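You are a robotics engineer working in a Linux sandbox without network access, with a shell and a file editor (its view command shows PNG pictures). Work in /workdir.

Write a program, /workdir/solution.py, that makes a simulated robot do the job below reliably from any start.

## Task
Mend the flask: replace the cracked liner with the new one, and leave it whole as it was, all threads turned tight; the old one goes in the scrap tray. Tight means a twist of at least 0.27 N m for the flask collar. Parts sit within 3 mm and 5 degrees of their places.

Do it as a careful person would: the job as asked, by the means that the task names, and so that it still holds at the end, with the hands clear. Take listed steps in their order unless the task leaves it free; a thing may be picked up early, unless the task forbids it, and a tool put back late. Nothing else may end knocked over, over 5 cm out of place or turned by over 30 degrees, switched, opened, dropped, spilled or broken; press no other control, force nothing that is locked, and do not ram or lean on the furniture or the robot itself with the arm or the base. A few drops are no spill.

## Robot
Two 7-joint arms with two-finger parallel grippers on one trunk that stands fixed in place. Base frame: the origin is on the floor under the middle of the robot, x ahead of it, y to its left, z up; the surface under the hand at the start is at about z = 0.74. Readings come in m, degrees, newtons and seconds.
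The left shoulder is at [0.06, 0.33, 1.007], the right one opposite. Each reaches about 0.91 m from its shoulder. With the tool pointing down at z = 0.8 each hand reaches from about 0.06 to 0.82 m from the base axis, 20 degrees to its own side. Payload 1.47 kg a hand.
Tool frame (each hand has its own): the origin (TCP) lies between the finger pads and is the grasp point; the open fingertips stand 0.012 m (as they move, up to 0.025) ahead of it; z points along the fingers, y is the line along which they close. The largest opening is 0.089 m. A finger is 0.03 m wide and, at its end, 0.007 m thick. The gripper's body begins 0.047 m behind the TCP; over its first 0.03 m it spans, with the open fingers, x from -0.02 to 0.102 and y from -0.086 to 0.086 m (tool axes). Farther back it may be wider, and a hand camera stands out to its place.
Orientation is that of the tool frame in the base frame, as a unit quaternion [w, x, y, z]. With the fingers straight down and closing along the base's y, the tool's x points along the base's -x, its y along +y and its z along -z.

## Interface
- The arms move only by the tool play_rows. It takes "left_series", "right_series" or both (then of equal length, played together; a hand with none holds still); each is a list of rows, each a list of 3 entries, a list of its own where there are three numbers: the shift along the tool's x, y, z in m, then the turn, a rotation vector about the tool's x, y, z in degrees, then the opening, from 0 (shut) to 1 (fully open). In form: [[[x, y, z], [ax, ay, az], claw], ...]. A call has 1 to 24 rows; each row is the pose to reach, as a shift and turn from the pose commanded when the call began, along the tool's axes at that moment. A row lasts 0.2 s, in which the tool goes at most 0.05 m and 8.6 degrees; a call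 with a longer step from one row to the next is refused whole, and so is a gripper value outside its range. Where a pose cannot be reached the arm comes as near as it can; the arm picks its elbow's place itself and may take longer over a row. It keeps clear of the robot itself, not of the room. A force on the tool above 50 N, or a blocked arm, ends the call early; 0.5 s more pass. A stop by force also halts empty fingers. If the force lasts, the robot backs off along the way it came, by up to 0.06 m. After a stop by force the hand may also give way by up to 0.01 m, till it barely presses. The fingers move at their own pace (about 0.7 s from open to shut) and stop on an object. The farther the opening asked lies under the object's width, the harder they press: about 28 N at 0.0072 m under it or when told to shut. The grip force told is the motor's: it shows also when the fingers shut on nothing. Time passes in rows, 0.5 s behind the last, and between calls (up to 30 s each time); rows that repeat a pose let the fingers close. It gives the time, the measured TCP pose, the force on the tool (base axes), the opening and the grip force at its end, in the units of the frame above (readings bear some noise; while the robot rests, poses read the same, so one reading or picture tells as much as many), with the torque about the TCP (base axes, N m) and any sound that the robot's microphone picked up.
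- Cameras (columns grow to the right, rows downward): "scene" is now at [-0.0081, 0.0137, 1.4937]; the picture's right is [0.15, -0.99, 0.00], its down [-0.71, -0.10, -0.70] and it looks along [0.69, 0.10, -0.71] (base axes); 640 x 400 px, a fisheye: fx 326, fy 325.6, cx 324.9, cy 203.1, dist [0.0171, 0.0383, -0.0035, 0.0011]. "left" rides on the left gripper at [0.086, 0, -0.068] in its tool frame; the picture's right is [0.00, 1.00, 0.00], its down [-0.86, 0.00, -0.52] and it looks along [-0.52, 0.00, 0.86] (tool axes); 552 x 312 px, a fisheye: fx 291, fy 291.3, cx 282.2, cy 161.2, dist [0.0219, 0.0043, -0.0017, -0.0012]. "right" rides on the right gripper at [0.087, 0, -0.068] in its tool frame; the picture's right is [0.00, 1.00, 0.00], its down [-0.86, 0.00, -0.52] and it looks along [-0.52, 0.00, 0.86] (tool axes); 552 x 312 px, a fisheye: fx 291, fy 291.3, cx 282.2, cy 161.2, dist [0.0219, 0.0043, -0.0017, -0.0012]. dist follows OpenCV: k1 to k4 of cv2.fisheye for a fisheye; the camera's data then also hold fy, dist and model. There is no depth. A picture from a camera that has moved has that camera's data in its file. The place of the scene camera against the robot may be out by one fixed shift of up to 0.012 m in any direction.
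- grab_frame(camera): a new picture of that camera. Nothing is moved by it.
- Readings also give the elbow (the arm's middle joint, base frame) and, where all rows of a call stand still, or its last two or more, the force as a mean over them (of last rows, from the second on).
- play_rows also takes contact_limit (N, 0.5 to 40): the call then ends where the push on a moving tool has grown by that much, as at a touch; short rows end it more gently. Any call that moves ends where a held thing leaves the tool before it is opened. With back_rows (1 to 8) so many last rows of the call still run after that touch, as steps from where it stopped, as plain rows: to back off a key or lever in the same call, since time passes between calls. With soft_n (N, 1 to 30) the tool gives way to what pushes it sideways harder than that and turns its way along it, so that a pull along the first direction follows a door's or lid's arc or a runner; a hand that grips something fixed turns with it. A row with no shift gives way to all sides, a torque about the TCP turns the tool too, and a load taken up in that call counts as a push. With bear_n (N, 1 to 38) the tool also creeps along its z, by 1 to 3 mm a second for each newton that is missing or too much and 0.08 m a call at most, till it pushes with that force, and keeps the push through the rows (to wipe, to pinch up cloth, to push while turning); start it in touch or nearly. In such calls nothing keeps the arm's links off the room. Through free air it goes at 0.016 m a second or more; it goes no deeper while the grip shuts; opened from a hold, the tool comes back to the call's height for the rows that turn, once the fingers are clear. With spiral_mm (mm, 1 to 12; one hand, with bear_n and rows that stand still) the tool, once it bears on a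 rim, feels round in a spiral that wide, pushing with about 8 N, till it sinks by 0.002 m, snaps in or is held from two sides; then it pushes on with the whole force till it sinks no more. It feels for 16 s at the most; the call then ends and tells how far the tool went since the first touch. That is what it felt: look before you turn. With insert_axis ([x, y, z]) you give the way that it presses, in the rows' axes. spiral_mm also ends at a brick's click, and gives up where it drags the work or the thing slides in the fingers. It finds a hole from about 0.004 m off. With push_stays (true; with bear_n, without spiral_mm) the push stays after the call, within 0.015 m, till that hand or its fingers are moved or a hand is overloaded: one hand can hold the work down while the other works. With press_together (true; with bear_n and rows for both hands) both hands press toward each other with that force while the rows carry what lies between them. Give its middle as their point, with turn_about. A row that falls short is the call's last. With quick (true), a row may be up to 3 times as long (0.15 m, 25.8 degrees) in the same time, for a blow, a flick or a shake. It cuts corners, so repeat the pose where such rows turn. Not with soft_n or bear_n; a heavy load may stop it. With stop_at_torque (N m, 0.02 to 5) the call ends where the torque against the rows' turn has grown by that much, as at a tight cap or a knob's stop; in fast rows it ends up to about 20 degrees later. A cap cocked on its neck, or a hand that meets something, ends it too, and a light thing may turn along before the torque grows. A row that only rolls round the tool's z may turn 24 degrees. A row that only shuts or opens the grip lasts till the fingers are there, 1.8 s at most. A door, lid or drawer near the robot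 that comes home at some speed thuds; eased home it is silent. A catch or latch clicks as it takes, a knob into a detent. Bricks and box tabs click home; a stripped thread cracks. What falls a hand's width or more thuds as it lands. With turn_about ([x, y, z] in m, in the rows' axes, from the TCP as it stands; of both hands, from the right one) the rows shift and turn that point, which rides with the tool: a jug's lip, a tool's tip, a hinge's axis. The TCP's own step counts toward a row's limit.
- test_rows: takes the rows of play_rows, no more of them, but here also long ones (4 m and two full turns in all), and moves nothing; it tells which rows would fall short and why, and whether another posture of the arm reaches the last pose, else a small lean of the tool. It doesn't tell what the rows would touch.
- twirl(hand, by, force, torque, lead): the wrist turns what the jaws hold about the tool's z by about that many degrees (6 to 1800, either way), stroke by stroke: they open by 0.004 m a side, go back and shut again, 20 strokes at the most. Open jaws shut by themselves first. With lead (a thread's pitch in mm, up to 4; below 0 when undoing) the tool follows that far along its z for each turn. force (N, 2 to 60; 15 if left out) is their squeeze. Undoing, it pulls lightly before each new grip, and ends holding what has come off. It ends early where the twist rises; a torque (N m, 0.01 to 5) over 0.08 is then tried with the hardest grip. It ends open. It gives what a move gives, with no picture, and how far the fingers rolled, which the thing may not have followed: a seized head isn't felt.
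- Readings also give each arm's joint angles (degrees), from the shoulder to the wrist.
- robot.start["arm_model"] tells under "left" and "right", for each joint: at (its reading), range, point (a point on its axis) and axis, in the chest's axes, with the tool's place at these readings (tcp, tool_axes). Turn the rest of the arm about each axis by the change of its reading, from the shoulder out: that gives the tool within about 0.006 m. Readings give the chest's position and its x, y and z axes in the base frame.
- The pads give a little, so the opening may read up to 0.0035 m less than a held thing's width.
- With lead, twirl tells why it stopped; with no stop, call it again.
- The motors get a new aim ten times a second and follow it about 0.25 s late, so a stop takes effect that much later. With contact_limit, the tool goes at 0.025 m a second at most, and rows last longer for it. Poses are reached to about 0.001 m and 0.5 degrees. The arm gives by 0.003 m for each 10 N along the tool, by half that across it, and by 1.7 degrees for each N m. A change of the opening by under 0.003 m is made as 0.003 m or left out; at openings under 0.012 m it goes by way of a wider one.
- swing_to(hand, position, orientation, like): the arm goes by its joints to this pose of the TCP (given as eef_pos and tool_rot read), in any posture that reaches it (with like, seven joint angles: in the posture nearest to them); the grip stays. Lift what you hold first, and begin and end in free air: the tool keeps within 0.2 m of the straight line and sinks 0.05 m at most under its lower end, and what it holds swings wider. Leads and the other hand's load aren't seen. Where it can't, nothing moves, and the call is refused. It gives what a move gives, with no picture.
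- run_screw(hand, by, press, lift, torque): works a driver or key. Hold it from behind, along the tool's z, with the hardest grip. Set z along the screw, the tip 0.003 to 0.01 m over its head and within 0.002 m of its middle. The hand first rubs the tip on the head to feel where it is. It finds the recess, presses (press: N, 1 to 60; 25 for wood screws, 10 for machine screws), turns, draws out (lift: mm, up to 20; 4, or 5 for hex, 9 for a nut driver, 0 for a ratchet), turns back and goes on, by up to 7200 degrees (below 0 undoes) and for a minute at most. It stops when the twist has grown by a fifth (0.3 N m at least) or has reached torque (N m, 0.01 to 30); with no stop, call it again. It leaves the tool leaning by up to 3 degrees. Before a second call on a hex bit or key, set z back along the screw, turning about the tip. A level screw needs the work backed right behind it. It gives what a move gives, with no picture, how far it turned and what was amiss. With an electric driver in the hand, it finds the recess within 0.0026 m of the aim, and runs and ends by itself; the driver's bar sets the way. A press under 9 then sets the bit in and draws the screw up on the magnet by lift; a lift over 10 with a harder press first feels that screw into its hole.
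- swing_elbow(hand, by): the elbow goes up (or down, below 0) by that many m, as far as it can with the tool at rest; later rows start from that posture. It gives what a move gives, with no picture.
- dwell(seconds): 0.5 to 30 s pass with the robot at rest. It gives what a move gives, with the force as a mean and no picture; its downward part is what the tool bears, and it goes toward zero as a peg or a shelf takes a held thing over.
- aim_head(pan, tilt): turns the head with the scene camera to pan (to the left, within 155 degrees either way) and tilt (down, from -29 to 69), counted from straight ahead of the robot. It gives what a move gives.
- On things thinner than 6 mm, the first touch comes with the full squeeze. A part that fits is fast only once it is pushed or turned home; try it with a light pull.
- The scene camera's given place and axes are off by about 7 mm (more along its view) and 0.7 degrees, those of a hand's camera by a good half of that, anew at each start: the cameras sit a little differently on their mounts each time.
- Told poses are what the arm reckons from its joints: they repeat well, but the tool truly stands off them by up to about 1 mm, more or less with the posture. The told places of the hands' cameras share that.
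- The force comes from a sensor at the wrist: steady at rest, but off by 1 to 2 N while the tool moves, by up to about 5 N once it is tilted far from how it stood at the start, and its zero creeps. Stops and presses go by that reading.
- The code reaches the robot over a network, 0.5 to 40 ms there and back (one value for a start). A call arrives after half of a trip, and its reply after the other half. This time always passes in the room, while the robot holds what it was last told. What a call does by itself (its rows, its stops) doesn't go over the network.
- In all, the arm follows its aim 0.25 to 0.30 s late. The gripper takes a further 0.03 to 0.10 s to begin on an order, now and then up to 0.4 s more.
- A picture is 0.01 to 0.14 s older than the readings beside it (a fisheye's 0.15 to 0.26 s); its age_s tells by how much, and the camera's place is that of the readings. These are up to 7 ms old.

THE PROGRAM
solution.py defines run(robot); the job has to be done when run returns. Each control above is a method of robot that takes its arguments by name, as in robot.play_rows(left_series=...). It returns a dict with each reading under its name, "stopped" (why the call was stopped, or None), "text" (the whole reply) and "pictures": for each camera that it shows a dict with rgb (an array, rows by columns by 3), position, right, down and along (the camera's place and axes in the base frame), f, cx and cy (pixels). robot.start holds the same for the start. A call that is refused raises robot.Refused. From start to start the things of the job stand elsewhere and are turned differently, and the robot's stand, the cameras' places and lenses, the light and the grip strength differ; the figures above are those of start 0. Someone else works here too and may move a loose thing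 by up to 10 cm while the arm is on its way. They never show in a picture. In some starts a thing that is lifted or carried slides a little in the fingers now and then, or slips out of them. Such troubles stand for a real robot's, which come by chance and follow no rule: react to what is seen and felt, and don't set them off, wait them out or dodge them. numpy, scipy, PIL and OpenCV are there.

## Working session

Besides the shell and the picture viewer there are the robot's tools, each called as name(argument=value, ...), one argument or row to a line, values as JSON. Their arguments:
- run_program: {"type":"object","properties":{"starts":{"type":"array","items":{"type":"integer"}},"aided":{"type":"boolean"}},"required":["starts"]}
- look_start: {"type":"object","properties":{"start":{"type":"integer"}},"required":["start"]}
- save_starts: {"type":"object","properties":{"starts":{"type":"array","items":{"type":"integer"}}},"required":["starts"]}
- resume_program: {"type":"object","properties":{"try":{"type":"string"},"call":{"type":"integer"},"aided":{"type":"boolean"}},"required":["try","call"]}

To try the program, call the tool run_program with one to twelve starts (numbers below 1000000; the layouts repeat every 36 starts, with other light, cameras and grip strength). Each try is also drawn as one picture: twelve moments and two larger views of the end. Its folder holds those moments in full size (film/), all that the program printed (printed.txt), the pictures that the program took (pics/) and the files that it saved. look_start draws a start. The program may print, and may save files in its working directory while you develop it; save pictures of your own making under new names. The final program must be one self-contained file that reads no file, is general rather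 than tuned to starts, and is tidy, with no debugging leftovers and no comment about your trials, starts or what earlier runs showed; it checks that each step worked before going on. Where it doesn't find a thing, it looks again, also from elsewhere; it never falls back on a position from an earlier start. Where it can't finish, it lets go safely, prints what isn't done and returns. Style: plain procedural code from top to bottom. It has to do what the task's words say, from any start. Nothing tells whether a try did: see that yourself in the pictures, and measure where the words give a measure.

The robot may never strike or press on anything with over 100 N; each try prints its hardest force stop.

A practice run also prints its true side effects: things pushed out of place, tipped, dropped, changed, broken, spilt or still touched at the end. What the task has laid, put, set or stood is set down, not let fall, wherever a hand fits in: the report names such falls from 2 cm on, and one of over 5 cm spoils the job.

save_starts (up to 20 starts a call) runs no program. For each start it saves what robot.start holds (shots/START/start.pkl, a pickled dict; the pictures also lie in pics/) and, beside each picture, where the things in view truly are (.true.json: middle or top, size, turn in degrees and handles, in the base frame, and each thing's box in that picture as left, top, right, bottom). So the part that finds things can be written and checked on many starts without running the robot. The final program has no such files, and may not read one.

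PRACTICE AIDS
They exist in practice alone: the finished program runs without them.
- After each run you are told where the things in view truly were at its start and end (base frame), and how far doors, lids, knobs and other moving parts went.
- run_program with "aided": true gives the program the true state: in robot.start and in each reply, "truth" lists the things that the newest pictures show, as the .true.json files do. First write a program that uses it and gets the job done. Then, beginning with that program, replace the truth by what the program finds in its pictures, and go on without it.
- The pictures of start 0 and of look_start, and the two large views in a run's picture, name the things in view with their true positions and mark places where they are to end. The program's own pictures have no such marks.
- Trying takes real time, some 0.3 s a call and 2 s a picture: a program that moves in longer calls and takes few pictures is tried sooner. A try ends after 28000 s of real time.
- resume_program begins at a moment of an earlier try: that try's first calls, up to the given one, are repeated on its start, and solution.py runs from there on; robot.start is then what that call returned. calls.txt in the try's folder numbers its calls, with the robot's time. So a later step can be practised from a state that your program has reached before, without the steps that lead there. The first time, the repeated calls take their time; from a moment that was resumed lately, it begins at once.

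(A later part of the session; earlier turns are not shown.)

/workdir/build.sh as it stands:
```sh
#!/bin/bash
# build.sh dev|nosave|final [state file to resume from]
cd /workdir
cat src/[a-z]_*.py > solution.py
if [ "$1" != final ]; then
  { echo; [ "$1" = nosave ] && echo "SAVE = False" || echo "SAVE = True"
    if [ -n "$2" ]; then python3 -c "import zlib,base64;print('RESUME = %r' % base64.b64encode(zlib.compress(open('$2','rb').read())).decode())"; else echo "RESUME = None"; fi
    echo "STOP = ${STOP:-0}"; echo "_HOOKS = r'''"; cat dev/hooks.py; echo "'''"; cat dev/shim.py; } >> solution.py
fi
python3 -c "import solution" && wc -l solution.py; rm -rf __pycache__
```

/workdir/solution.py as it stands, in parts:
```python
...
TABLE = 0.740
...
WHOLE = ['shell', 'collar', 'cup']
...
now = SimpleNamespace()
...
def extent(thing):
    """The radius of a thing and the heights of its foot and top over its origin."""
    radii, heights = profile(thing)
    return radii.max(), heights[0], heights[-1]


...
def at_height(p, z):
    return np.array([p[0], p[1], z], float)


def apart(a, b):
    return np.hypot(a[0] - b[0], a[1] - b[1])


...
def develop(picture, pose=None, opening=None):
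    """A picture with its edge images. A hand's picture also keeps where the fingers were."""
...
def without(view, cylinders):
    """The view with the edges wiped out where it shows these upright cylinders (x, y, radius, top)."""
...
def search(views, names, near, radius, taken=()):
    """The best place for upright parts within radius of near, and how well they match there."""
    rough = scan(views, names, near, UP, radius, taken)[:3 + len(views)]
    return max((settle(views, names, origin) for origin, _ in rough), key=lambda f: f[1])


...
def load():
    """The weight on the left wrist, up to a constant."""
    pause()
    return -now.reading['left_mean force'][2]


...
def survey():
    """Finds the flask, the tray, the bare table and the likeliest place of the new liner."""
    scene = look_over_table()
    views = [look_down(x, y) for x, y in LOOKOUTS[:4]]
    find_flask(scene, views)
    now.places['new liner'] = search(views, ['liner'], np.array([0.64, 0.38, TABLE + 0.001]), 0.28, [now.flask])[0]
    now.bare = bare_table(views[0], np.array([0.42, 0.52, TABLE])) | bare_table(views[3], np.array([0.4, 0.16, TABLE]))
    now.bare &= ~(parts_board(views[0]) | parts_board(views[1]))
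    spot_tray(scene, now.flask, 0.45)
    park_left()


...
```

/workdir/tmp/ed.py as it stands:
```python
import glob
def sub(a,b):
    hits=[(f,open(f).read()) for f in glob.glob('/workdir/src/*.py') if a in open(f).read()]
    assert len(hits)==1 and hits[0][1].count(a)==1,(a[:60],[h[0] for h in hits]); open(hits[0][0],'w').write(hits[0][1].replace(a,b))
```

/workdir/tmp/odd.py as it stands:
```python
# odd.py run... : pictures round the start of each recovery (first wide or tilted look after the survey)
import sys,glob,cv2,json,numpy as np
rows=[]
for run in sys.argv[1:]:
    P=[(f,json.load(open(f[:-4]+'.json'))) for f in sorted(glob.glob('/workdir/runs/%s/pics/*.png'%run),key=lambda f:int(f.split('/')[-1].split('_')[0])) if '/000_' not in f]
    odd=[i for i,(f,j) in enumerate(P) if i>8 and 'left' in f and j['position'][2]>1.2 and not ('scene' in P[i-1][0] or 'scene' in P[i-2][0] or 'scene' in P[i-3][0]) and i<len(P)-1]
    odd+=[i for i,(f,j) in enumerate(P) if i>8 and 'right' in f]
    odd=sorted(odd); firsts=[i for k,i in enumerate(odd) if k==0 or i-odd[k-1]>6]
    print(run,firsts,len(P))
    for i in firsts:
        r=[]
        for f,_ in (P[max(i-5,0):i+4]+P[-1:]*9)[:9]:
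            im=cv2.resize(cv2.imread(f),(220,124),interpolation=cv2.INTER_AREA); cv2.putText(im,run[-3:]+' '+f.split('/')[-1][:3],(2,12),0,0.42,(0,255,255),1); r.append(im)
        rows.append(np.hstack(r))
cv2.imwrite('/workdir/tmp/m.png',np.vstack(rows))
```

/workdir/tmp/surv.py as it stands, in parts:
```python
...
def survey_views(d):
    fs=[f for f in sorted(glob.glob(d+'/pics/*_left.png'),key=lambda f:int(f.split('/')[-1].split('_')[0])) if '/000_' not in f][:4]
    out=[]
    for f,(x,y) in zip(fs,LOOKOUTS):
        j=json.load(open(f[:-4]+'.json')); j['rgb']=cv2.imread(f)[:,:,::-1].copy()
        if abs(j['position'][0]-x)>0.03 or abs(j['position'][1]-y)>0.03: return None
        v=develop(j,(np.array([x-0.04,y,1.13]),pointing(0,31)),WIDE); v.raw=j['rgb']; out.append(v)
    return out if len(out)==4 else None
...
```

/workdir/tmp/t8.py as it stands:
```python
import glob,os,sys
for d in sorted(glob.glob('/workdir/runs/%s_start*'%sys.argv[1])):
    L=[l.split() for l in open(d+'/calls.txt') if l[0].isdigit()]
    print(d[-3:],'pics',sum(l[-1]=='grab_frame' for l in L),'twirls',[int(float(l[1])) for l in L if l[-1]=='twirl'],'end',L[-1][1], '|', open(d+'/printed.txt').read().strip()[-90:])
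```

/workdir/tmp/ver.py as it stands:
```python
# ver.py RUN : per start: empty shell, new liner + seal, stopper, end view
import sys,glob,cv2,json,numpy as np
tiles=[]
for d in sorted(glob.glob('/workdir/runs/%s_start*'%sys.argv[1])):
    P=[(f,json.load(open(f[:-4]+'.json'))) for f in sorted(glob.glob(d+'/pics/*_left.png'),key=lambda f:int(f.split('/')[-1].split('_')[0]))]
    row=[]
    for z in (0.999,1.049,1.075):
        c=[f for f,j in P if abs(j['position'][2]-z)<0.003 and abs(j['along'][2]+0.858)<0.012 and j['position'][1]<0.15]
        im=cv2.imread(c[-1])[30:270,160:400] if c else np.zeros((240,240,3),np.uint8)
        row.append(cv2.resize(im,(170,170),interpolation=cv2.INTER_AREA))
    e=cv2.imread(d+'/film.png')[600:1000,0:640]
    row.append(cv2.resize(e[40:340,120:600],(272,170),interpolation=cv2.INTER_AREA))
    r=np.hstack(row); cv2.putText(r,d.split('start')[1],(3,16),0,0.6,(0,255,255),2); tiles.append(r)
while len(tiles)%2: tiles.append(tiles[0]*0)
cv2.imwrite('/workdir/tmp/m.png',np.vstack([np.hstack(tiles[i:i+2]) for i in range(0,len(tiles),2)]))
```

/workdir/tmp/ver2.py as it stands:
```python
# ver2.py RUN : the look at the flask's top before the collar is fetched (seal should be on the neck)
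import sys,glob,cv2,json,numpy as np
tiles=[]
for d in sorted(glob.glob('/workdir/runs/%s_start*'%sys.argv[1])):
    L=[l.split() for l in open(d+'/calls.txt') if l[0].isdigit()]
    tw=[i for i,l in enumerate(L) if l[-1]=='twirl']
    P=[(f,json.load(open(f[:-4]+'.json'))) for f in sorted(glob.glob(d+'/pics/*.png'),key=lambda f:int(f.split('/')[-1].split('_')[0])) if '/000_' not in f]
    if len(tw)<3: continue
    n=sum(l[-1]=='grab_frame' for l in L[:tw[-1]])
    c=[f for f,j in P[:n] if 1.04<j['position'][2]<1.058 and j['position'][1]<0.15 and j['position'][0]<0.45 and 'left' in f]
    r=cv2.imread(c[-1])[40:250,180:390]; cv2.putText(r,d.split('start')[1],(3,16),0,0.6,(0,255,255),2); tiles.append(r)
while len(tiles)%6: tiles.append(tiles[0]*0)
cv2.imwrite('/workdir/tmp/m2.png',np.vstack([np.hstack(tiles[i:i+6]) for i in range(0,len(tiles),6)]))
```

View /workdir/tmp/m.png

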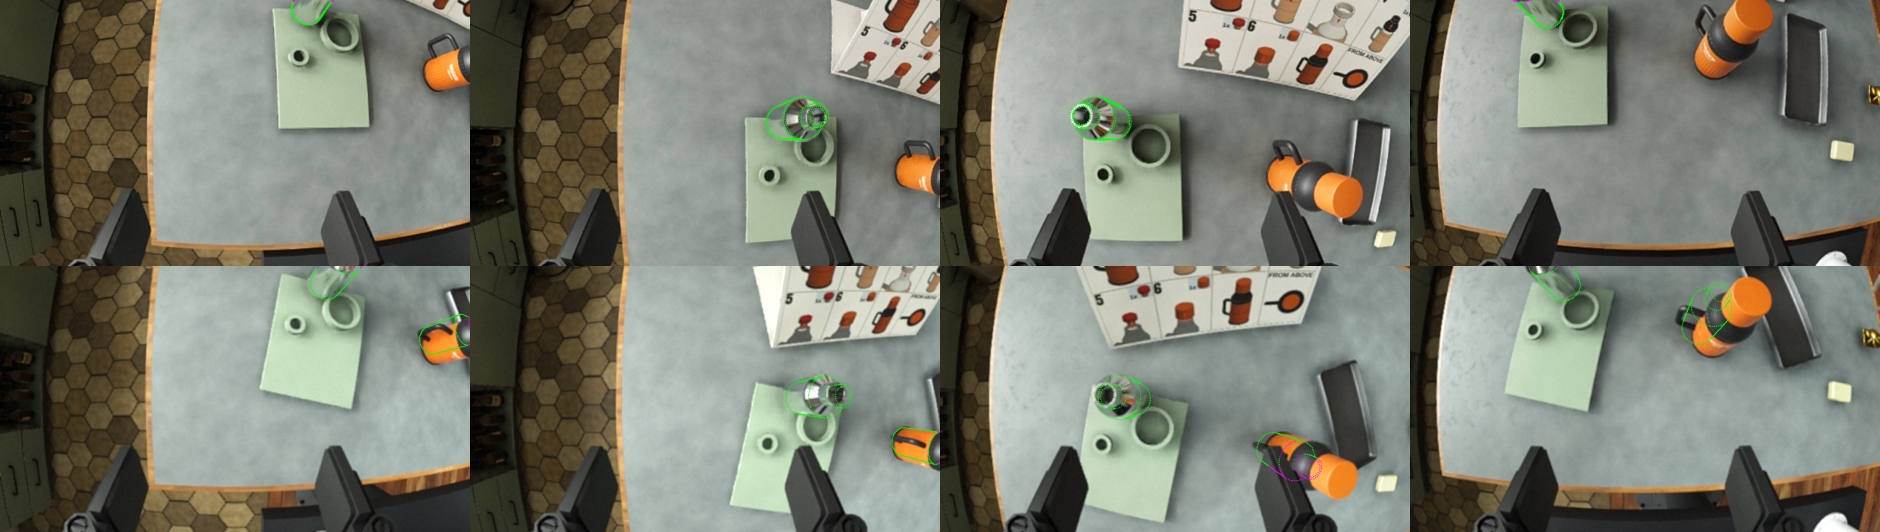

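```bash
cd /workdir; cat > /tmp/e.py <<'EOF'
exec(open('/workdir/tmp/ed.py').read())
sub('''    now.places['new liner'] = search(views, ['liner'], np.array([0.64, 0.38, TABLE + 0.001]), 0.28, [now.flask])[0]
''','''    rest = [without(view, [(*now.flask[:2], 0.055, TABLE + extent('cup')[2])]) for view in views]
    now.places['new liner'] = search(rest, ['liner'], np.array([0.64, 0.38, TABLE + 0.001]), 0.28, [now.flask])[0]
''')
EOF
python3 /tmp/e.py; cat > tmp/t20.py <<'EOF'
exec(open('/workdir/tmp/surv.py').read())
from multiprocessing import Pool
T={}
for f in glob.glob('/workdir/runs/0[45]*_start*/v003.pkl'):
    x=pickle.load(open(f,'rb')); t={a['name']:a for a in x.get('truth') or [] if 'centre' in a}
    if 'new liner' in t: T[int(f.split('start')[1].split('/')[0])%36]=t
def one(d):
    s=int(d.split('start')[1]); v=survey_views(d)
    if not v or s%36 not in T or T[s%36]['new liner']['centre'][2]<0.8: return None
    f=[f for f in sorted(glob.glob(d+'/pics/*_scene.png')) if '/000_' not in f][0]
    j=json.load(open(f[:-4]+'.json')); j['rgb']=cv2.imread(f)[:,:,::-1].copy()
    fl=search([develop(j)],WHOLE,at_height(T[s%36]['flask cup']['centre'],TABLE) if 'flask cup' in T[s%36] else np.array([0.6,0.1,TABLE]),0.05 if 'flask cup' in T[s%36] else 0.2)[0]
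    near=np.array([0.64,0.38,TABLE+0.001]); out=[s]
    for V in ([v] if s in (183,208) else [])+[[without(w,[(*fl[:2],0.055,TABLE+extent('cup')[2])]) for w in v]]:
        p,sc=search(V,['liner'],near,0.28,[fl]); out.append((round(float(apart(p,T[s%36]['new liner']['centre'])),3),round(float(sc),2)))
    return out
if __name__=='__main__':
    R=[r for r in Pool(2).map(one,[d for d in sorted(glob.glob('/workdir/runs/0[56]*_start*')) if d[14:17] in('059','061','062','068')]) if r]
    print(len(R),[r for r in R if len(r)>2 or r[-1][0]>0.02],sorted(r[-1][1] for r in R)[:5])
EOF
time python3 tmp/t20.py; ./build.sh final; python3 tmp/unused.py; awk 'length>120' solution.py; md5sum solution.py; diff tmp/final_068.py solution.py | grep -c '^[<>]'
```

```text
47 [[208, (0.293, 0.46), (0.01, 0.45)], [183, (0.341, 0.73), (0.003, 0.6)]] [0.45, 0.46, 0.52, 0.55, 0.56]
1775 solution.py
unused top run
unused attrs []
82c7112d8ac50b6934bd8f24af3418dd  solution.py
53
real	3m59.141s
user	7m15.482s
sys	0m29.731s
```

View /workdir/tmp/m2.png

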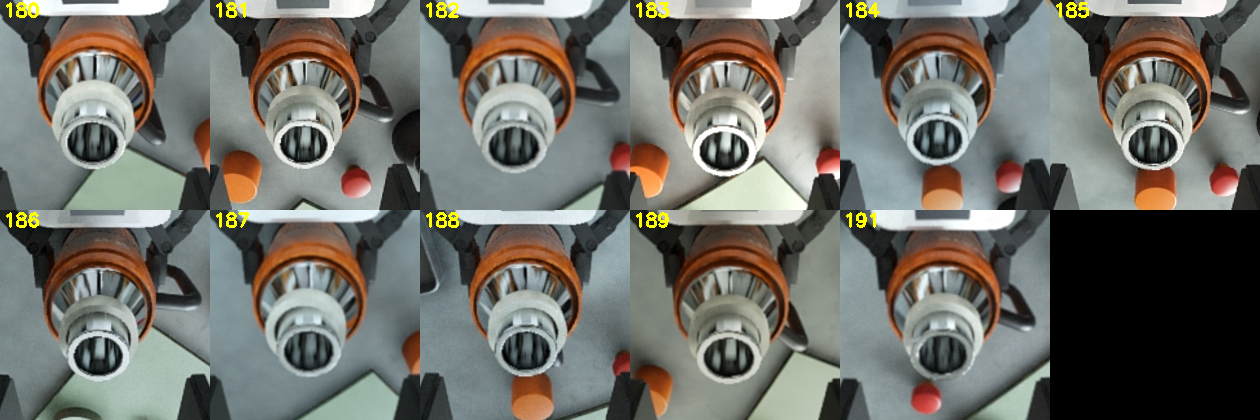

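```bash
cd /workdir; md5sum solution.py; cat src/[a-z]_*.py | md5sum; cp solution.py tmp/final_069.py; rm -rf tmp/src_069; cp -r src tmp/src_069; diff tmp/final_068.py solution.py; ls runs | tail -3
```

```text
82c7112d8ac50b6934bd8f24af3418dd  solution.py
82c7112d8ac50b6934bd8f24af3418dd  -
888,894c888,891
< def parking_spot(thing, lean=None):
<     """A spot of bare table near the flask, and well away from the table's edge, with room for a thing and for the
<     hand, also if that leans by so much."""
<     radius, foot, _ = extent(thing)
<     tall = part_of(thing) == 'liner'
<     nearest, farthest = (0.45, 0.66) if lean is not None else (0.40, 0.72) if tall else (0.27, 0.60)
<     spots = bare_spots(max(radius + 0.025, 0.05))
---
> def parking_spots(thing, nearest, farthest):
>     """Spots of bare table for a thing, so far from the left shoulder. The first are those that leave most room, lie
>     near the flask and are well away from the table's edge."""
>     spots = bare_spots(max(extent(thing)[0] + 0.025, 0.05))
899,905c896,903
<     for spot in spots[np.argsort(cost)[:600]]:
<         if lean is None:
<             hand_room = 0.03 if tall else hand_bearing(thing, spot - UP * foot)[1]
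<         else:
<             hulls = [hand_hull(WIDE) @ pointing(outward(spot), degrees).T for degrees in (lean, -25)]
<             hand_room = room_around(spot + UP * 0.03 + np.concatenate(hulls), obstacles())
<         if hand_room > 0.015:
---
>     return spots[np.argsort(cost)[:600]]
> 
> 
> def parking_spot(thing):
>     """A spot with room for a thing and for the hand that stands it there."""
>     tall = part_of(thing) == 'liner'
>     for spot in parking_spots(thing, 0.40, 0.72) if tall else parking_spots(thing, 0.27, 0.60):
>         if tall or hand_bearing(thing, spot - UP * extent(thing)[1])[1] > 0.015:
909a908,919
> def righting_spot(thing, lean):
>     """A spot for a thing, and a bearing from which the hand has the room and the reach to lean so far there."""
>     spots, cylinders, hull = parking_spots(thing, 0.45, 0.66), obstacles(), hand_hull(WIDE)
>     for veer in (0, -20, 20, -40, 40):
>         for spot in spots:
>             at, degrees = spot + UP * 0.03, outward(spot) + veer
>             room = min(room_around(at + hull @ pointing(degrees, a).T, cylinders) for a in (lean, -25))
>             if room > 0.015 and (not veer or posture('left', at, pointing(degrees, lean)) is not None):
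>                 return spot, degrees
>     raise Stuck('there is no room to stand the %s up' % thing)
> 
> 
964c974,975
<     now.places['new liner'] = search(views, ['liner'], np.array([0.64, 0.38, TABLE + 0.001]), 0.28, [now.flask])[0]
---
>     rest = [without(view, [(*now.flask[:2], 0.055, TABLE + extent('cup')[2])]) for view in views]
>     now.places['new liner'] = search(rest, ['liner'], np.array([0.64, 0.38, TABLE + 0.001]), 0.28, [now.flask])[0]
1375,1377c1386,1389
<             found = search_freely(views, thing, resting_poses(thing, spot), 0.02)
<             if found.score > ways(thing).sure and found.weight > 0:
<                 return found
---
>             for spread in (0.02, 0.05):
>                 found = search_freely(views, thing, resting_poses(thing, spot), spread)
>                 if found.score > ways(thing).sure and found.weight > 0:
>                     return found
1446,1448c1458,1459
<     spot = parking_spot(thing, lean)
<     R = pointing(outward(spot), lean)
<     level = pointing(outward(spot), -10)
---
>     spot, degrees = righting_spot(thing, lean)
>     R, level = pointing(degrees, lean), pointing(degrees, -10)
068_start189
068_start190
068_start191
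```

run_program(
  starts=[192,193,194,195,196,197,198,199,200,201,202,203],
)

```text
start 192: the program ran to its end; ended at 952 s after 509 calls; force stops 0; side effects: none; picture: runs/069_start192/film.png
truly, at the start (base frame, m): flask shell middle [0.692, 0.185, 0.808], turned -94.0 degrees; new liner middle [0.597, 0.414, 0.838], turned -137.0 degrees; flask cup middle [0.691, 0.163, 0.939], turned -94.0 degrees; flask collar middle [0.691, 0.163, 0.898], turned -94.0 degrees; scrap tray top [0.656, -0.063, 0.744], turned -117.0 degrees
truly, at the end (base frame, m): flask shell middle [0.694, 0.181, 0.808], turned -91.0 degrees; flask cup middle [0.694, 0.158, 0.939], turned -91.0 degrees; flask collar middle [0.694, 0.159, 0.898], turned -46.0 degrees; cracked liner middle [0.655, -0.065, 0.833], turned -171.0 degrees; brass frog middle [0.58, -0.33, 0.776], turned -93.0 degrees
The flask is mended and the old liner is in the scrap tray.

start 193: the program ran to its end; ended at 912 s after 490 calls; force stops 0; side effects: none; picture: runs/069_start193/film.png
truly, at the start (base frame, m): flask shell middle [0.728, 0.243, 0.808], turned -93.0 degrees; new liner middle [0.65, 0.457, 0.838], turned -121.0 degrees; flask cup middle [0.727, 0.222, 0.939], turned -93.0 degrees; flask collar middle [0.727, 0.222, 0.898], turned -93.0 degrees; scrap tray top [0.572, -0.01, 0.744], turned -58.0 degrees
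truly, at the end (base frame, m): flask shell middle [0.732, 0.239, 0.808], turned -88.0 degrees; flask cup middle [0.733, 0.217, 0.939], turned -102.0 degrees; flask collar middle [0.732, 0.218, 0.898], turned 153.0 degrees; cracked liner middle [0.572, -0.008, 0.833], turned -72.0 degrees; brass frog middle [0.63, -0.33, 0.776], turned -93.0 degrees; soap bar middle [0.49, -0.21, 0.751], turned -97.0 degrees
The flask is mended and the old liner is in the scrap tray.

start 194: the program ran to its end; ended at 1095 s after 652 calls; force stops 0; side effects: none; picture: runs/069_start194/film.png
truly, at the start (base frame, m): flask shell middle [0.63, 0.018, 0.808], turned -130.0 degrees; new liner middle [0.518, 0.328, 0.838], turned -19.0 degrees; flask cup middle [0.615, 0.001, 0.939], turned -130.0 degrees; flask collar middle [0.615, 0.001, 0.898], turned -130.0 degrees; scrap tray top [0.588, -0.165, 0.744], turned -97.0 degrees
truly, at the end (base frame, m): flask shell middle [0.627, 0.015, 0.808], turned -127.0 degrees; flask cup middle [0.614, -0.003, 0.939], turned -140.0 degrees; flask collar middle [0.614, -0.002, 0.898], turned -106.0 degrees; cracked liner middle [0.58, -0.163, 0.833], turned -121.0 degrees; brass frog middle [0.53, -0.43, 0.776], turned -93.0 degrees
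The flask is mended and the old liner is in the scrap tray.

start 195: the program ran to its end; ended at 1242 s after 670 calls; force stops 0; side effects: none; picture: runs/069_start195/film.png
truly, at the start (base frame, m): flask shell middle [0.5, 0.05, 0.808], turned -123.0 degrees; new liner middle [0.887, 0.343, 0.772], turned 97.0 degrees; flask cup middle [0.488, 0.032, 0.939], turned -123.0 degrees; flask collar middle [0.488, 0.032, 0.898], turned -123.0 degrees; scrap tray top [0.573, -0.223, 0.744], turned -64.0 degrees; soap bar middle [0.39, -0.36, 0.751], turned -97.0 degrees
truly, at the end (base frame, m): flask shell middle [0.5, 0.049, 0.808], turned -122.0 degrees; flask cup middle [0.488, 0.03, 0.939], turned -122.0 degrees; flask collar middle [0.488, 0.03, 0.898], turned -74.0 degrees; cracked liner middle [0.516, -0.26, 0.833], turned -136.0 degrees; scrap tray top [0.573, -0.223, 0.744], turned -64.0 degrees; brass frog middle [0.53, -0.48, 0.776], turned -93.0 degrees; scrap tray middle [0.573, -0.223, 0.755], turned -64.0 degrees; soap bar middle [0.39, -0.36, 0.751], turned -97.0 degrees
The flask is mended and the old liner is in the scrap tray.

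start 196: the program ran to its end; ended at 896 s after 495 calls; force stops 0; side effects: none; picture: runs/069_start196/film.png
truly, at the start (base frame, m): flask shell middle [0.565, 0.216, 0.808], turned -46.0 degrees; new liner middle [0.558, 0.39, 0.838], turned -137.0 degrees; flask cup middle [0.58, 0.2, 0.939], turned -46.0 degrees; flask collar middle [0.58, 0.2, 0.898], turned -46.0 degrees; scrap tray top [0.561, -0.02, 0.744], turned -98.0 degrees; soap bar middle [0.39, -0.21, 0.751], turned -97.0 degrees; scrap tray middle [0.561, -0.02, 0.755], turned -98.0 degrees; brass frog middle [0.53, -0.33, 0.776], turned -93.0 degrees
truly, at the end (base frame, m): flask shell middle [0.568, 0.214, 0.808], turned -47.0 degrees; flask cup middle [0.583, 0.198, 0.939], turned -127.0 degrees; flask collar middle [0.583, 0.198, 0.898], turned 4.0 degrees; cracked liner middle [0.558, -0.019, 0.833], turned -48.0 degrees; brass frog middle [0.53, -0.33, 0.776], turned -93.0 degrees
The flask is mended and the old liner is in the scrap tray.

start 197: the program ran to its end; ended at 897 s after 491 calls; force stops 0; side effects: none; picture: runs/069_start197/film.png
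truly, at the start (base frame, m): flask shell middle [0.634, 0.219, 0.808], turned -53.0 degrees; new liner middle [0.626, 0.429, 0.838], turned 179.0 degrees; flask cup middle [0.647, 0.201, 0.939], turned -53.0 degrees; flask collar middle [0.647, 0.201, 0.898], turned -53.0 degrees; scrap tray top [0.626, -0.016, 0.744], turned -63.0 degrees; soap bar middle [0.44, -0.21, 0.751], turned -97.0 degrees
truly, at the end (base frame, m): flask shell middle [0.637, 0.215, 0.808], turned -57.0 degrees; flask cup middle [0.649, 0.197, 0.939], turned -62.0 degrees; flask collar middle [0.649, 0.196, 0.898], turned -16.0 degrees; cracked liner middle [0.628, -0.016, 0.833], turned -47.0 degrees; scrap tray top [0.626, -0.016, 0.744], turned -63.0 degrees; brass frog middle [0.58, -0.33, 0.776], turned -93.0 degrees
The flask is mended and the old liner is in the scrap tray.

start 198: the program ran to its end; ended at 875 s after 482 calls; force stops 0; side effects: none; picture: runs/069_start198/film.png
truly, at the start (base frame, m): flask shell middle [0.668, 0.063, 0.808], turned -108.0 degrees; new liner middle [0.558, 0.306, 0.838], turned -120.0 degrees; flask cup middle [0.661, 0.043, 0.939], turned -108.0 degrees; flask collar middle [0.661, 0.043, 0.898], turned -108.0 degrees; scrap tray top [0.551, -0.131, 0.744], turned -83.0 degrees
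truly, at the end (base frame, m): flask shell middle [0.671, 0.06, 0.808], turned -107.0 degrees; flask cup middle [0.664, 0.039, 0.939], turned -118.0 degrees; flask collar middle [0.664, 0.04, 0.898], turned -55.0 degrees; cracked liner middle [0.552, -0.13, 0.833], turned -102.0 degrees; scrap tray top [0.551, -0.131, 0.744], turned -83.0 degrees; brass frog middle [0.53, -0.43, 0.776], turned -93.0 degrees; soap bar middle [0.39, -0.31, 0.751], turned -97.0 degrees
The flask is mended and the old liner is in the scrap tray.

start 199: the program ran to its end; ended at 964 s after 536 calls; force stops 0; side effects: none; picture: runs/069_start199/film.png
truly, at the start (base frame, m): flask shell middle [0.556, 0.12, 0.808], turned -96.0 degrees; new liner middle [0.593, 0.464, 0.838], turned 142.0 degrees; flask cup middle [0.553, 0.098, 0.939], turned -96.0 degrees; flask collar middle [0.553, 0.098, 0.898], turned -96.0 degrees; scrap tray top [0.577, -0.082, 0.744], turned -104.0 degrees; soap bar middle [0.39, -0.21, 0.751], turned -97.0 degrees; scrap tray middle [0.577, -0.082, 0.755], turned -104.0 degrees
truly, at the end (base frame, m): flask shell middle [0.557, 0.118, 0.808], turned -95.0 degrees; flask cup middle [0.556, 0.096, 0.939], turned -107.0 degrees; flask collar middle [0.555, 0.097, 0.898], turned -64.0 degrees; cracked liner middle [0.575, -0.08, 0.833], turned -102.0 degrees; brass frog middle [0.53, -0.33, 0.776], turned -93.0 degrees
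The flask is mended and the old liner is in the scrap tray.

start 200: the program ran to its end; ended at 972 s after 525 calls; force stops 0; side effects: none; picture: runs/069_start200/film.png
truly, at the start (base frame, m): flask shell middle [0.536, 0.19, 0.808], turned -93.0 degrees; new liner middle [0.601, 0.392, 0.838], turned -52.0 degrees; flask cup middle [0.535, 0.168, 0.939], turned -93.0 degrees; flask collar middle [0.535, 0.168, 0.898], turned -93.0 degrees; scrap tray top [0.688, -0.079, 0.744], turned -90.0 degrees; soap bar middle [0.44, -0.21, 0.751], turned -97.0 degrees
truly, at the end (base frame, m): flask shell middle [0.536, 0.189, 0.808], turned -91.0 degrees; flask cup middle [0.536, 0.167, 0.939], turned -92.0 degrees; flask collar middle [0.536, 0.167, 0.898], turned 83.0 degrees; cracked liner middle [0.652, -0.081, 0.833], turned -90.0 degrees; brass frog middle [0.58, -0.33, 0.776], turned -93.0 degrees
The flask is mended and the old liner is in the scrap tray.

start 201: the program ran to its end; ended at 994 s after 535 calls; force stops 0; side effects: none; picture: runs/069_start201/film.png
truly, at the start (base frame, m): flask shell middle [0.619, 0.207, 0.808], turned -54.0 degrees; new liner middle [0.747, 0.471, 0.838], turned 114.0 degrees; flask cup middle [0.632, 0.19, 0.939], turned -54.0 degrees; flask collar middle [0.632, 0.19, 0.898], turned -54.0 degrees; scrap tray top [0.702, 0.02, 0.744], turned -106.0 degrees
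truly, at the end (base frame, m): flask shell middle [0.623, 0.205, 0.808], turned -56.0 degrees; flask cup middle [0.635, 0.186, 0.939], turned -65.0 degrees; flask collar middle [0.635, 0.187, 0.898], turned -19.0 degrees; cracked liner middle [0.702, 0.016, 0.833], turned -42.0 degrees; scrap tray top [0.702, 0.02, 0.744], turned -106.0 degrees; brass frog middle [0.63, -0.28, 0.776], turned -93.0 degrees
The flask is mended and the old liner is in the scrap tray.

start 202: the program ran to its end; ended at 891 s after 477 calls; force stops 0; side effects: none; picture: runs/069_start202/film.png
truly, at the start (base frame, m): flask shell middle [0.681, -0.036, 0.808], turned -85.0 degrees; new liner middle [0.649, 0.314, 0.838], turned 106.0 degrees; flask cup middle [0.683, -0.058, 0.939], turned -85.0 degrees; flask collar middle [0.683, -0.058, 0.898], turned -85.0 degrees; scrap tray top [0.599, -0.225, 0.744], turned -93.0 degrees; soap bar middle [0.44, -0.36, 0.751], turned -97.0 degrees
truly, at the end (base frame, m): flask shell middle [0.68, -0.041, 0.808], turned -83.0 degrees; flask cup middle [0.683, -0.062, 0.939], turned -94.0 degrees; flask collar middle [0.683, -0.062, 0.898], turned 149.0 degrees; cracked liner middle [0.531, -0.222, 0.833], turned -80.0 degrees; scrap tray top [0.599, -0.225, 0.744], turned -93.0 degrees; brass frog middle [0.58, -0.48, 0.776], turned -93.0 degrees; soap bar middle [0.44, -0.36, 0.751], turned -97.0 degrees; scrap tray middle [0.599, -0.225, 0.755], turned -93.0 degrees
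The flask is mended and the old liner is in the scrap tray.

start 203: the program ran to its end; ended at 907 s after 509 calls; force stops 0; side effects: none; picture: runs/069_start203/film.png
truly, at the start (base frame, m): flask shell middle [0.618, 0.066, 0.808], turned -89.0 degrees; new liner middle [0.695, 0.328, 0.838], turned -43.0 degrees; flask cup middle [0.619, 0.044, 0.939], turned -89.0 degrees; flask collar middle [0.619, 0.044, 0.898], turned -89.0 degrees; scrap tray top [0.646, -0.17, 0.744], turned -74.0 degrees
truly, at the end (base frame, m): flask shell middle [0.62, 0.063, 0.808], turned -93.0 degrees; flask cup middle [0.619, 0.041, 0.939], turned -89.0 degrees; flask collar middle [0.619, 0.041, 0.898], turned -51.0 degrees; cracked liner middle [0.576, -0.178, 0.833], turned -88.0 degrees; scrap tray top [0.646, -0.17, 0.744], turned -74.0 degrees; brass frog middle [0.63, -0.48, 0.776], turned -93.0 degrees; soap bar middle [0.49, -0.36, 0.751], turned -97.0 degrees
The flask is mended and the old liner is in the scrap tray.
```

```bash
cd /workdir; md5sum solution.py runs/069_start192/solution.py; python3 tmp/t8.py 069 | cut -c1-62; python3 tmp/ver.py 069; cp tmp/m.png tmp/m3.png; python3 tmp/ver2.py 069; python3 tmp/odd.py $(cd runs; ls -d 069_start*) | grep -v '\[\]'; grep -nEi "debug|trial|start [0-9]|earlier|open\(|truth|TODO" solution.py
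```

```text
82c7112d8ac50b6934bd8f24af3418dd  solution.py
82c7112d8ac50b6934bd8f24af3418dd  runs/069_start192/solution.py
192 pics 58 twirls [280, 312, 713, 738] end 952.2 | The flask 
193 pics 56 twirls [279, 310, 677, 701] end 911.8 | The flask 
194 pics 65 twirls [277, 308, 861, 886] end 1095.0 | The flask
195 pics 82 twirls [573, 590, 1017, 1042] end 1240.2 | The fla
196 pics 55 twirls [279, 310, 656, 681] end 896.3 | The flask 
197 pics 56 twirls [275, 306, 662, 687] end 897.4 | The flask 
198 pics 55 twirls [273, 305, 645, 670] end 874.6 | The flask 
199 pics 63 twirls [278, 310, 732, 757] end 964.2 | The flask 
200 pics 62 twirls [279, 312, 735, 760] end 971.8 | The flask 
201 pics 63 twirls [284, 316, 753, 778] end 994.1 | The flask 
202 pics 55 twirls [278, 310, 657, 683] end 890.8 | The flask 
203 pics 57 twirls [272, 303, 662, 687] end 906.9 | The flask 
069_start195 [21, 28, 53] 82
069_start199 [38] 63
069_start200 [38] 62
069_start201 [38] 63
```

View /workdir/tmp/m3.png

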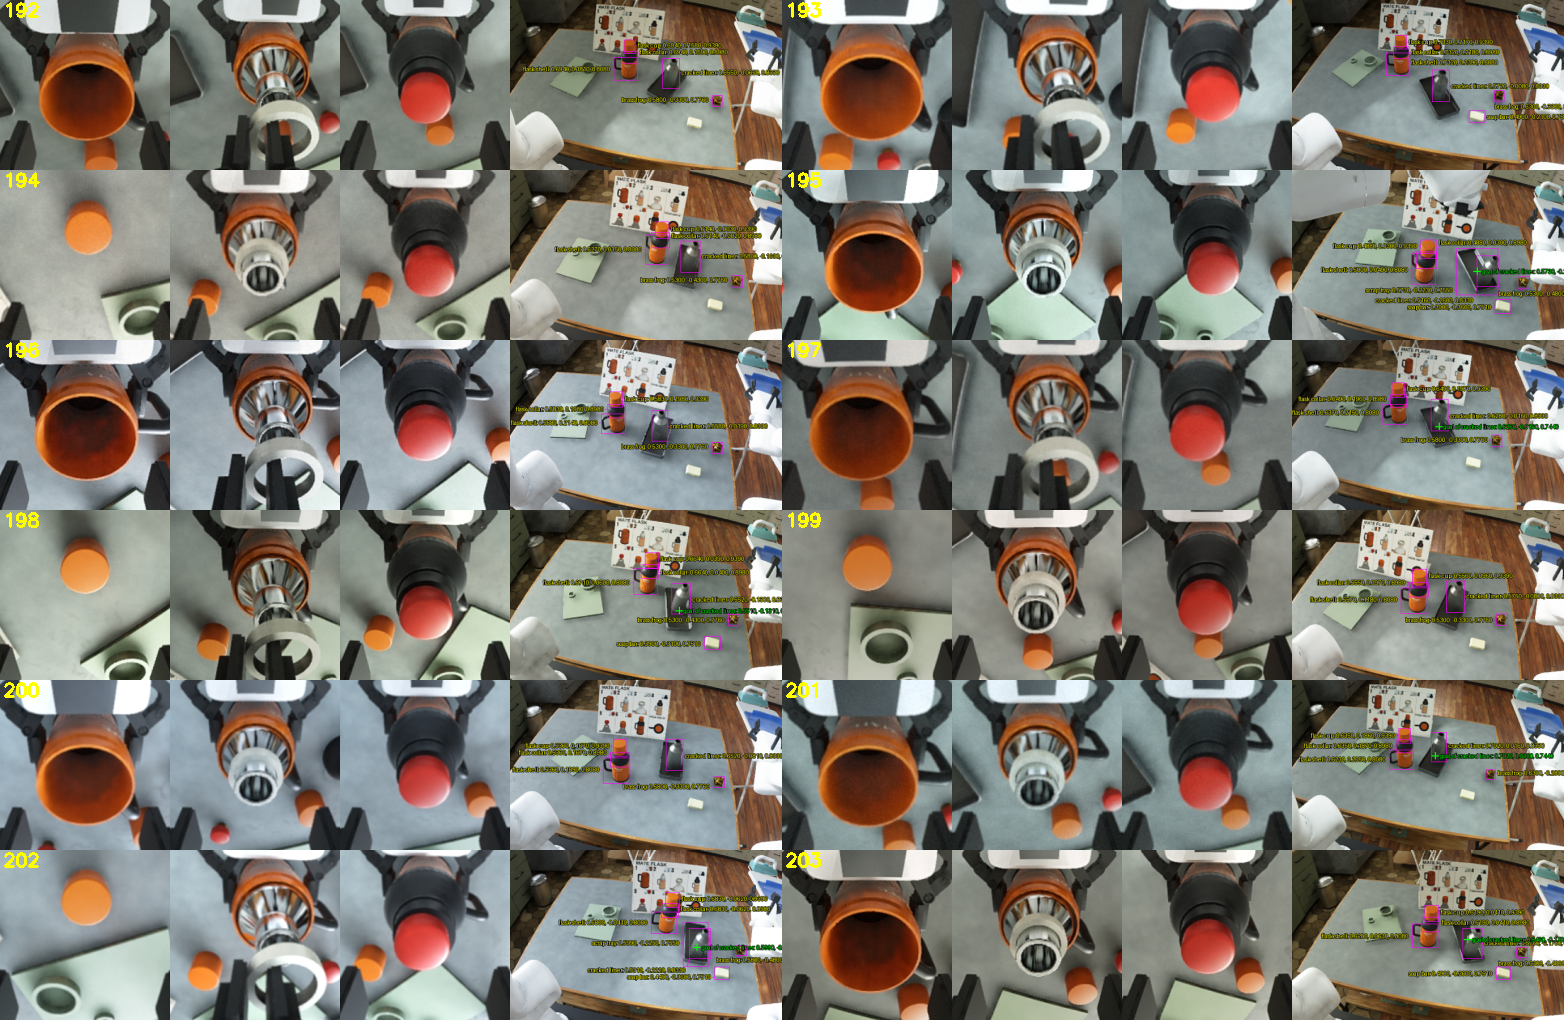

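View /workdir/tmp/m2.png

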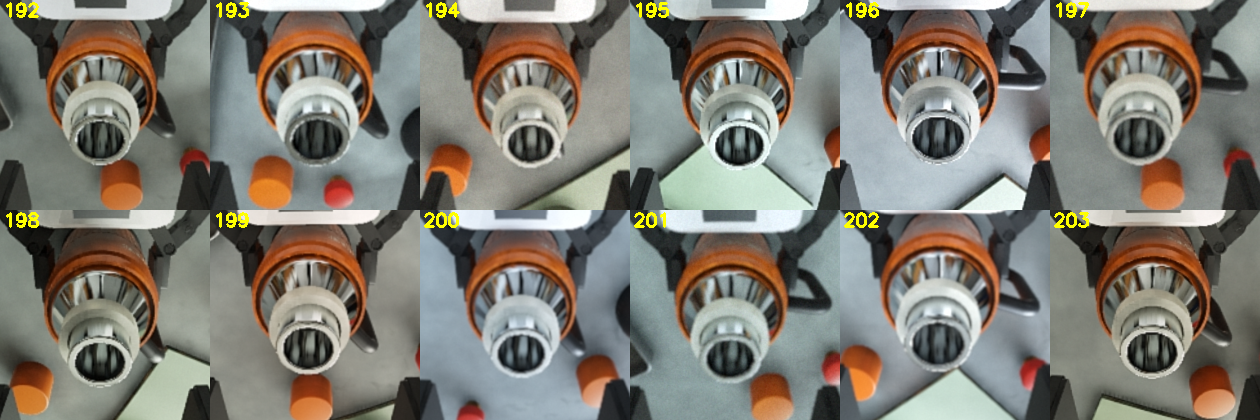

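View /workdir/tmp/m.png

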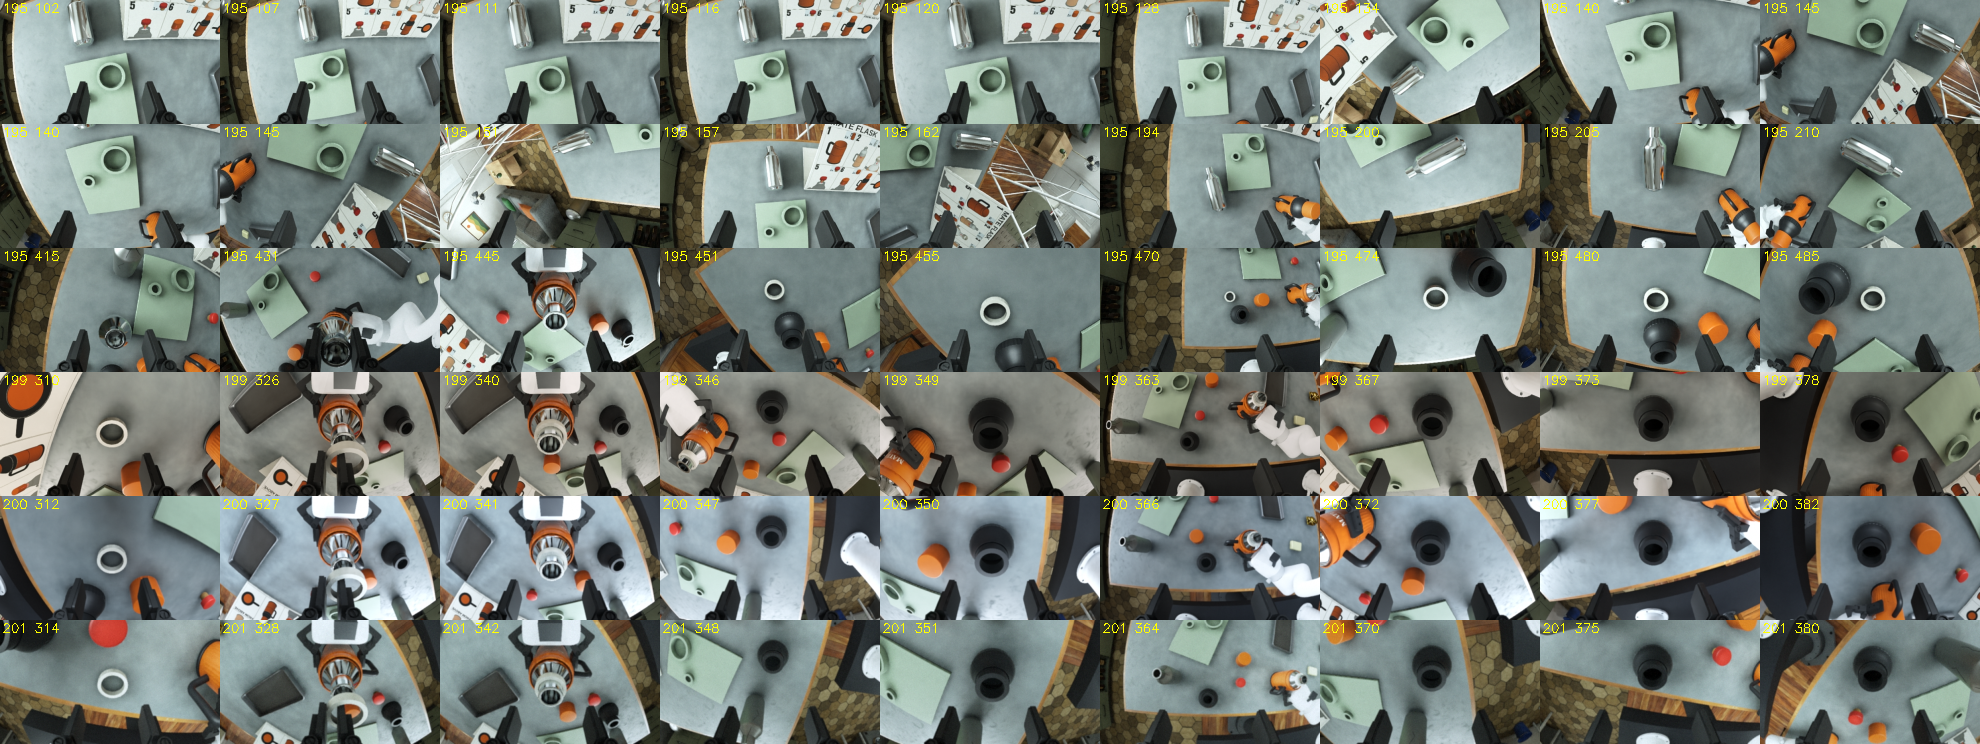

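```bash
cd /workdir; md5sum solution.py; python3 - <<'EOF'
import glob,cv2,numpy as np,os
for run,n in (('199',349),('200',350),('201',351),('195',455)):
    d='/workdir/runs/069_start'+run
    P=sorted(int(os.path.basename(f)[:3]) for f in glob.glob(d+'/pics/*.png') if '/000_' not in f)
    L=[l.split() for l in open(d+'/calls.txt') if l[0].isdigit()]
    G=[i for i,l in enumerate(L) if l[-1]=='grab_frame']; k=P.index(n)
    print(run,' '.join('%s:%s:%.1f'%(L[i][0],L[i][-1][:2],float(L[i][1])-float(L[i-1][1])) for i in range(G[k]+1,G[k+1]+1)))
rows=[]
for run,a,b in (('192',23,41),('194',27,54)):
    F=[f for f in sorted(glob.glob('/workdir/runs/069_start%s/pics/*.png'%run)) if '/000_' not in f][a:b]
    I=[cv2.putText(cv2.resize(cv2.imread(f),(200,113),interpolation=cv2.INTER_AREA),run+' '+os.path.basename(f)[:3],(2,12),0,0.42,(0,255,255),1) for f in F]
    rows+=[np.hstack(I[i:i+9]) for i in range(0,len(I),9)]
cv2.imwrite('/workdir/tmp/m.png',np.vstack(rows))
EOF
```

```text
82c7112d8ac50b6934bd8f24af3418dd  solution.py
199 312:pl:0.9 313:pl:0.7 314:pl:3.2 315:pl:1.3 316:pl:1.3 317:pl:1.6 318:pl:0.7 319:pl:2.4 320:pl:0.9 321:pl:0.7 322:sw:4.1 323:dw:1.0 324:gr:0.0
200 312:pl:1.0 313:pl:0.8 314:pl:3.1 315:pl:1.7 316:pl:1.8 317:pl:0.9 318:pl:1.8 319:pl:1.1 320:pl:1.4 321:pl:1.0 322:pl:1.1 323:pl:0.8 324:sw:3.0 325:dw:1.0 326:gr:0.1
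201 313:pl:1.0 314:pl:0.7 315:pl:3.1 316:pl:0.8 317:pl:1.6 318:pl:0.7 319:pl:2.4 320:pl:1.0 321:pl:0.7 322:sw:2.3 323:dw:1.0 324:gr:0.0
195 412:pl:1.2 413:pl:0.7 414:pl:0.7 415:pl:3.2 416:pl:0.9 417:pl:0.9 418:pl:1.5 419:pl:0.8 420:pl:2.9 421:pl:0.9 422:pl:1.5 423:pl:0.7 424:sw:2.2 425:dw:1.0 426:gr:0.1
```

View /workdir/tmp/m.png

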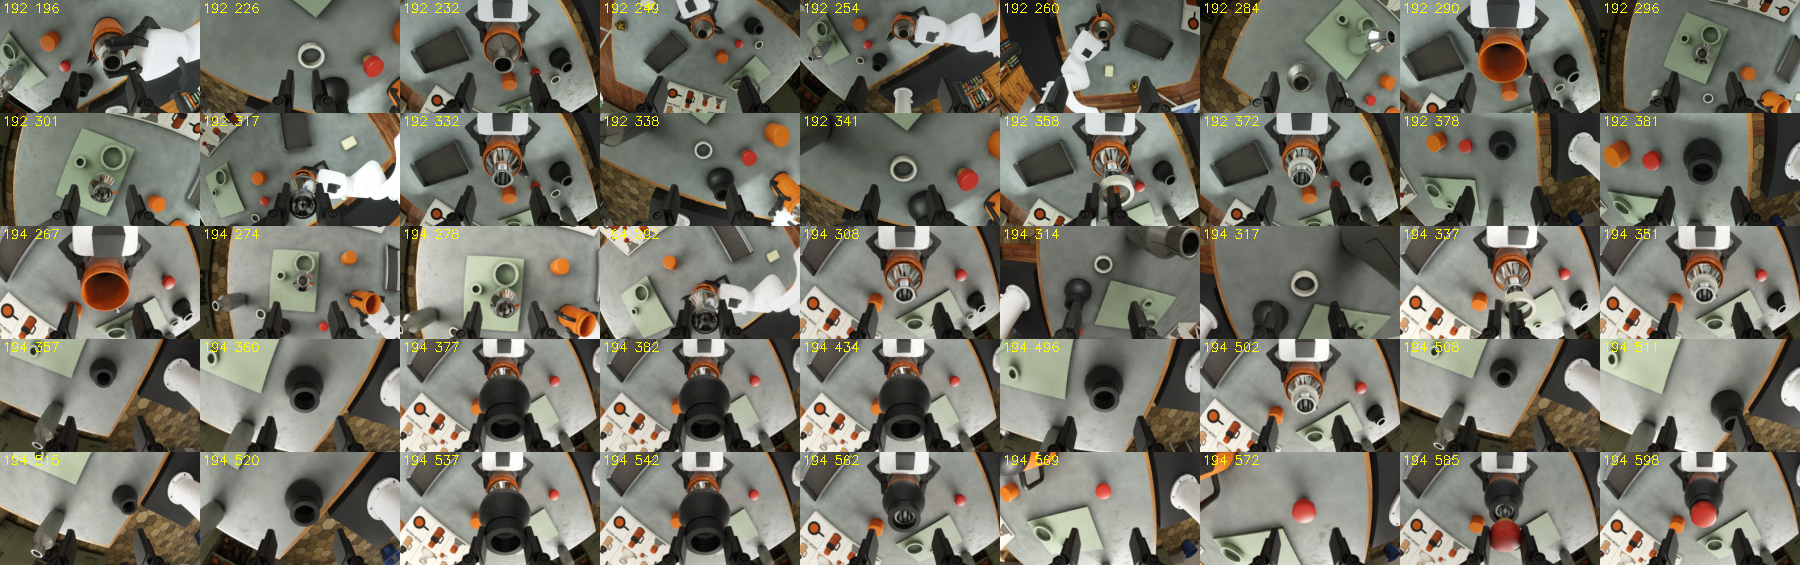

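```bash
cd /workdir && md5sum solution.py tmp/final_069.py && python3 -c "import ast;ast.parse(open('solution.py').read());print('parses')" && wc -l solution.py
```

```text
82c7112d8ac50b6934bd8f24af3418dd  solution.py
82c7112d8ac50b6934bd8f24af3418dd  tmp/final_069.py
parses
1775 solution.py
```

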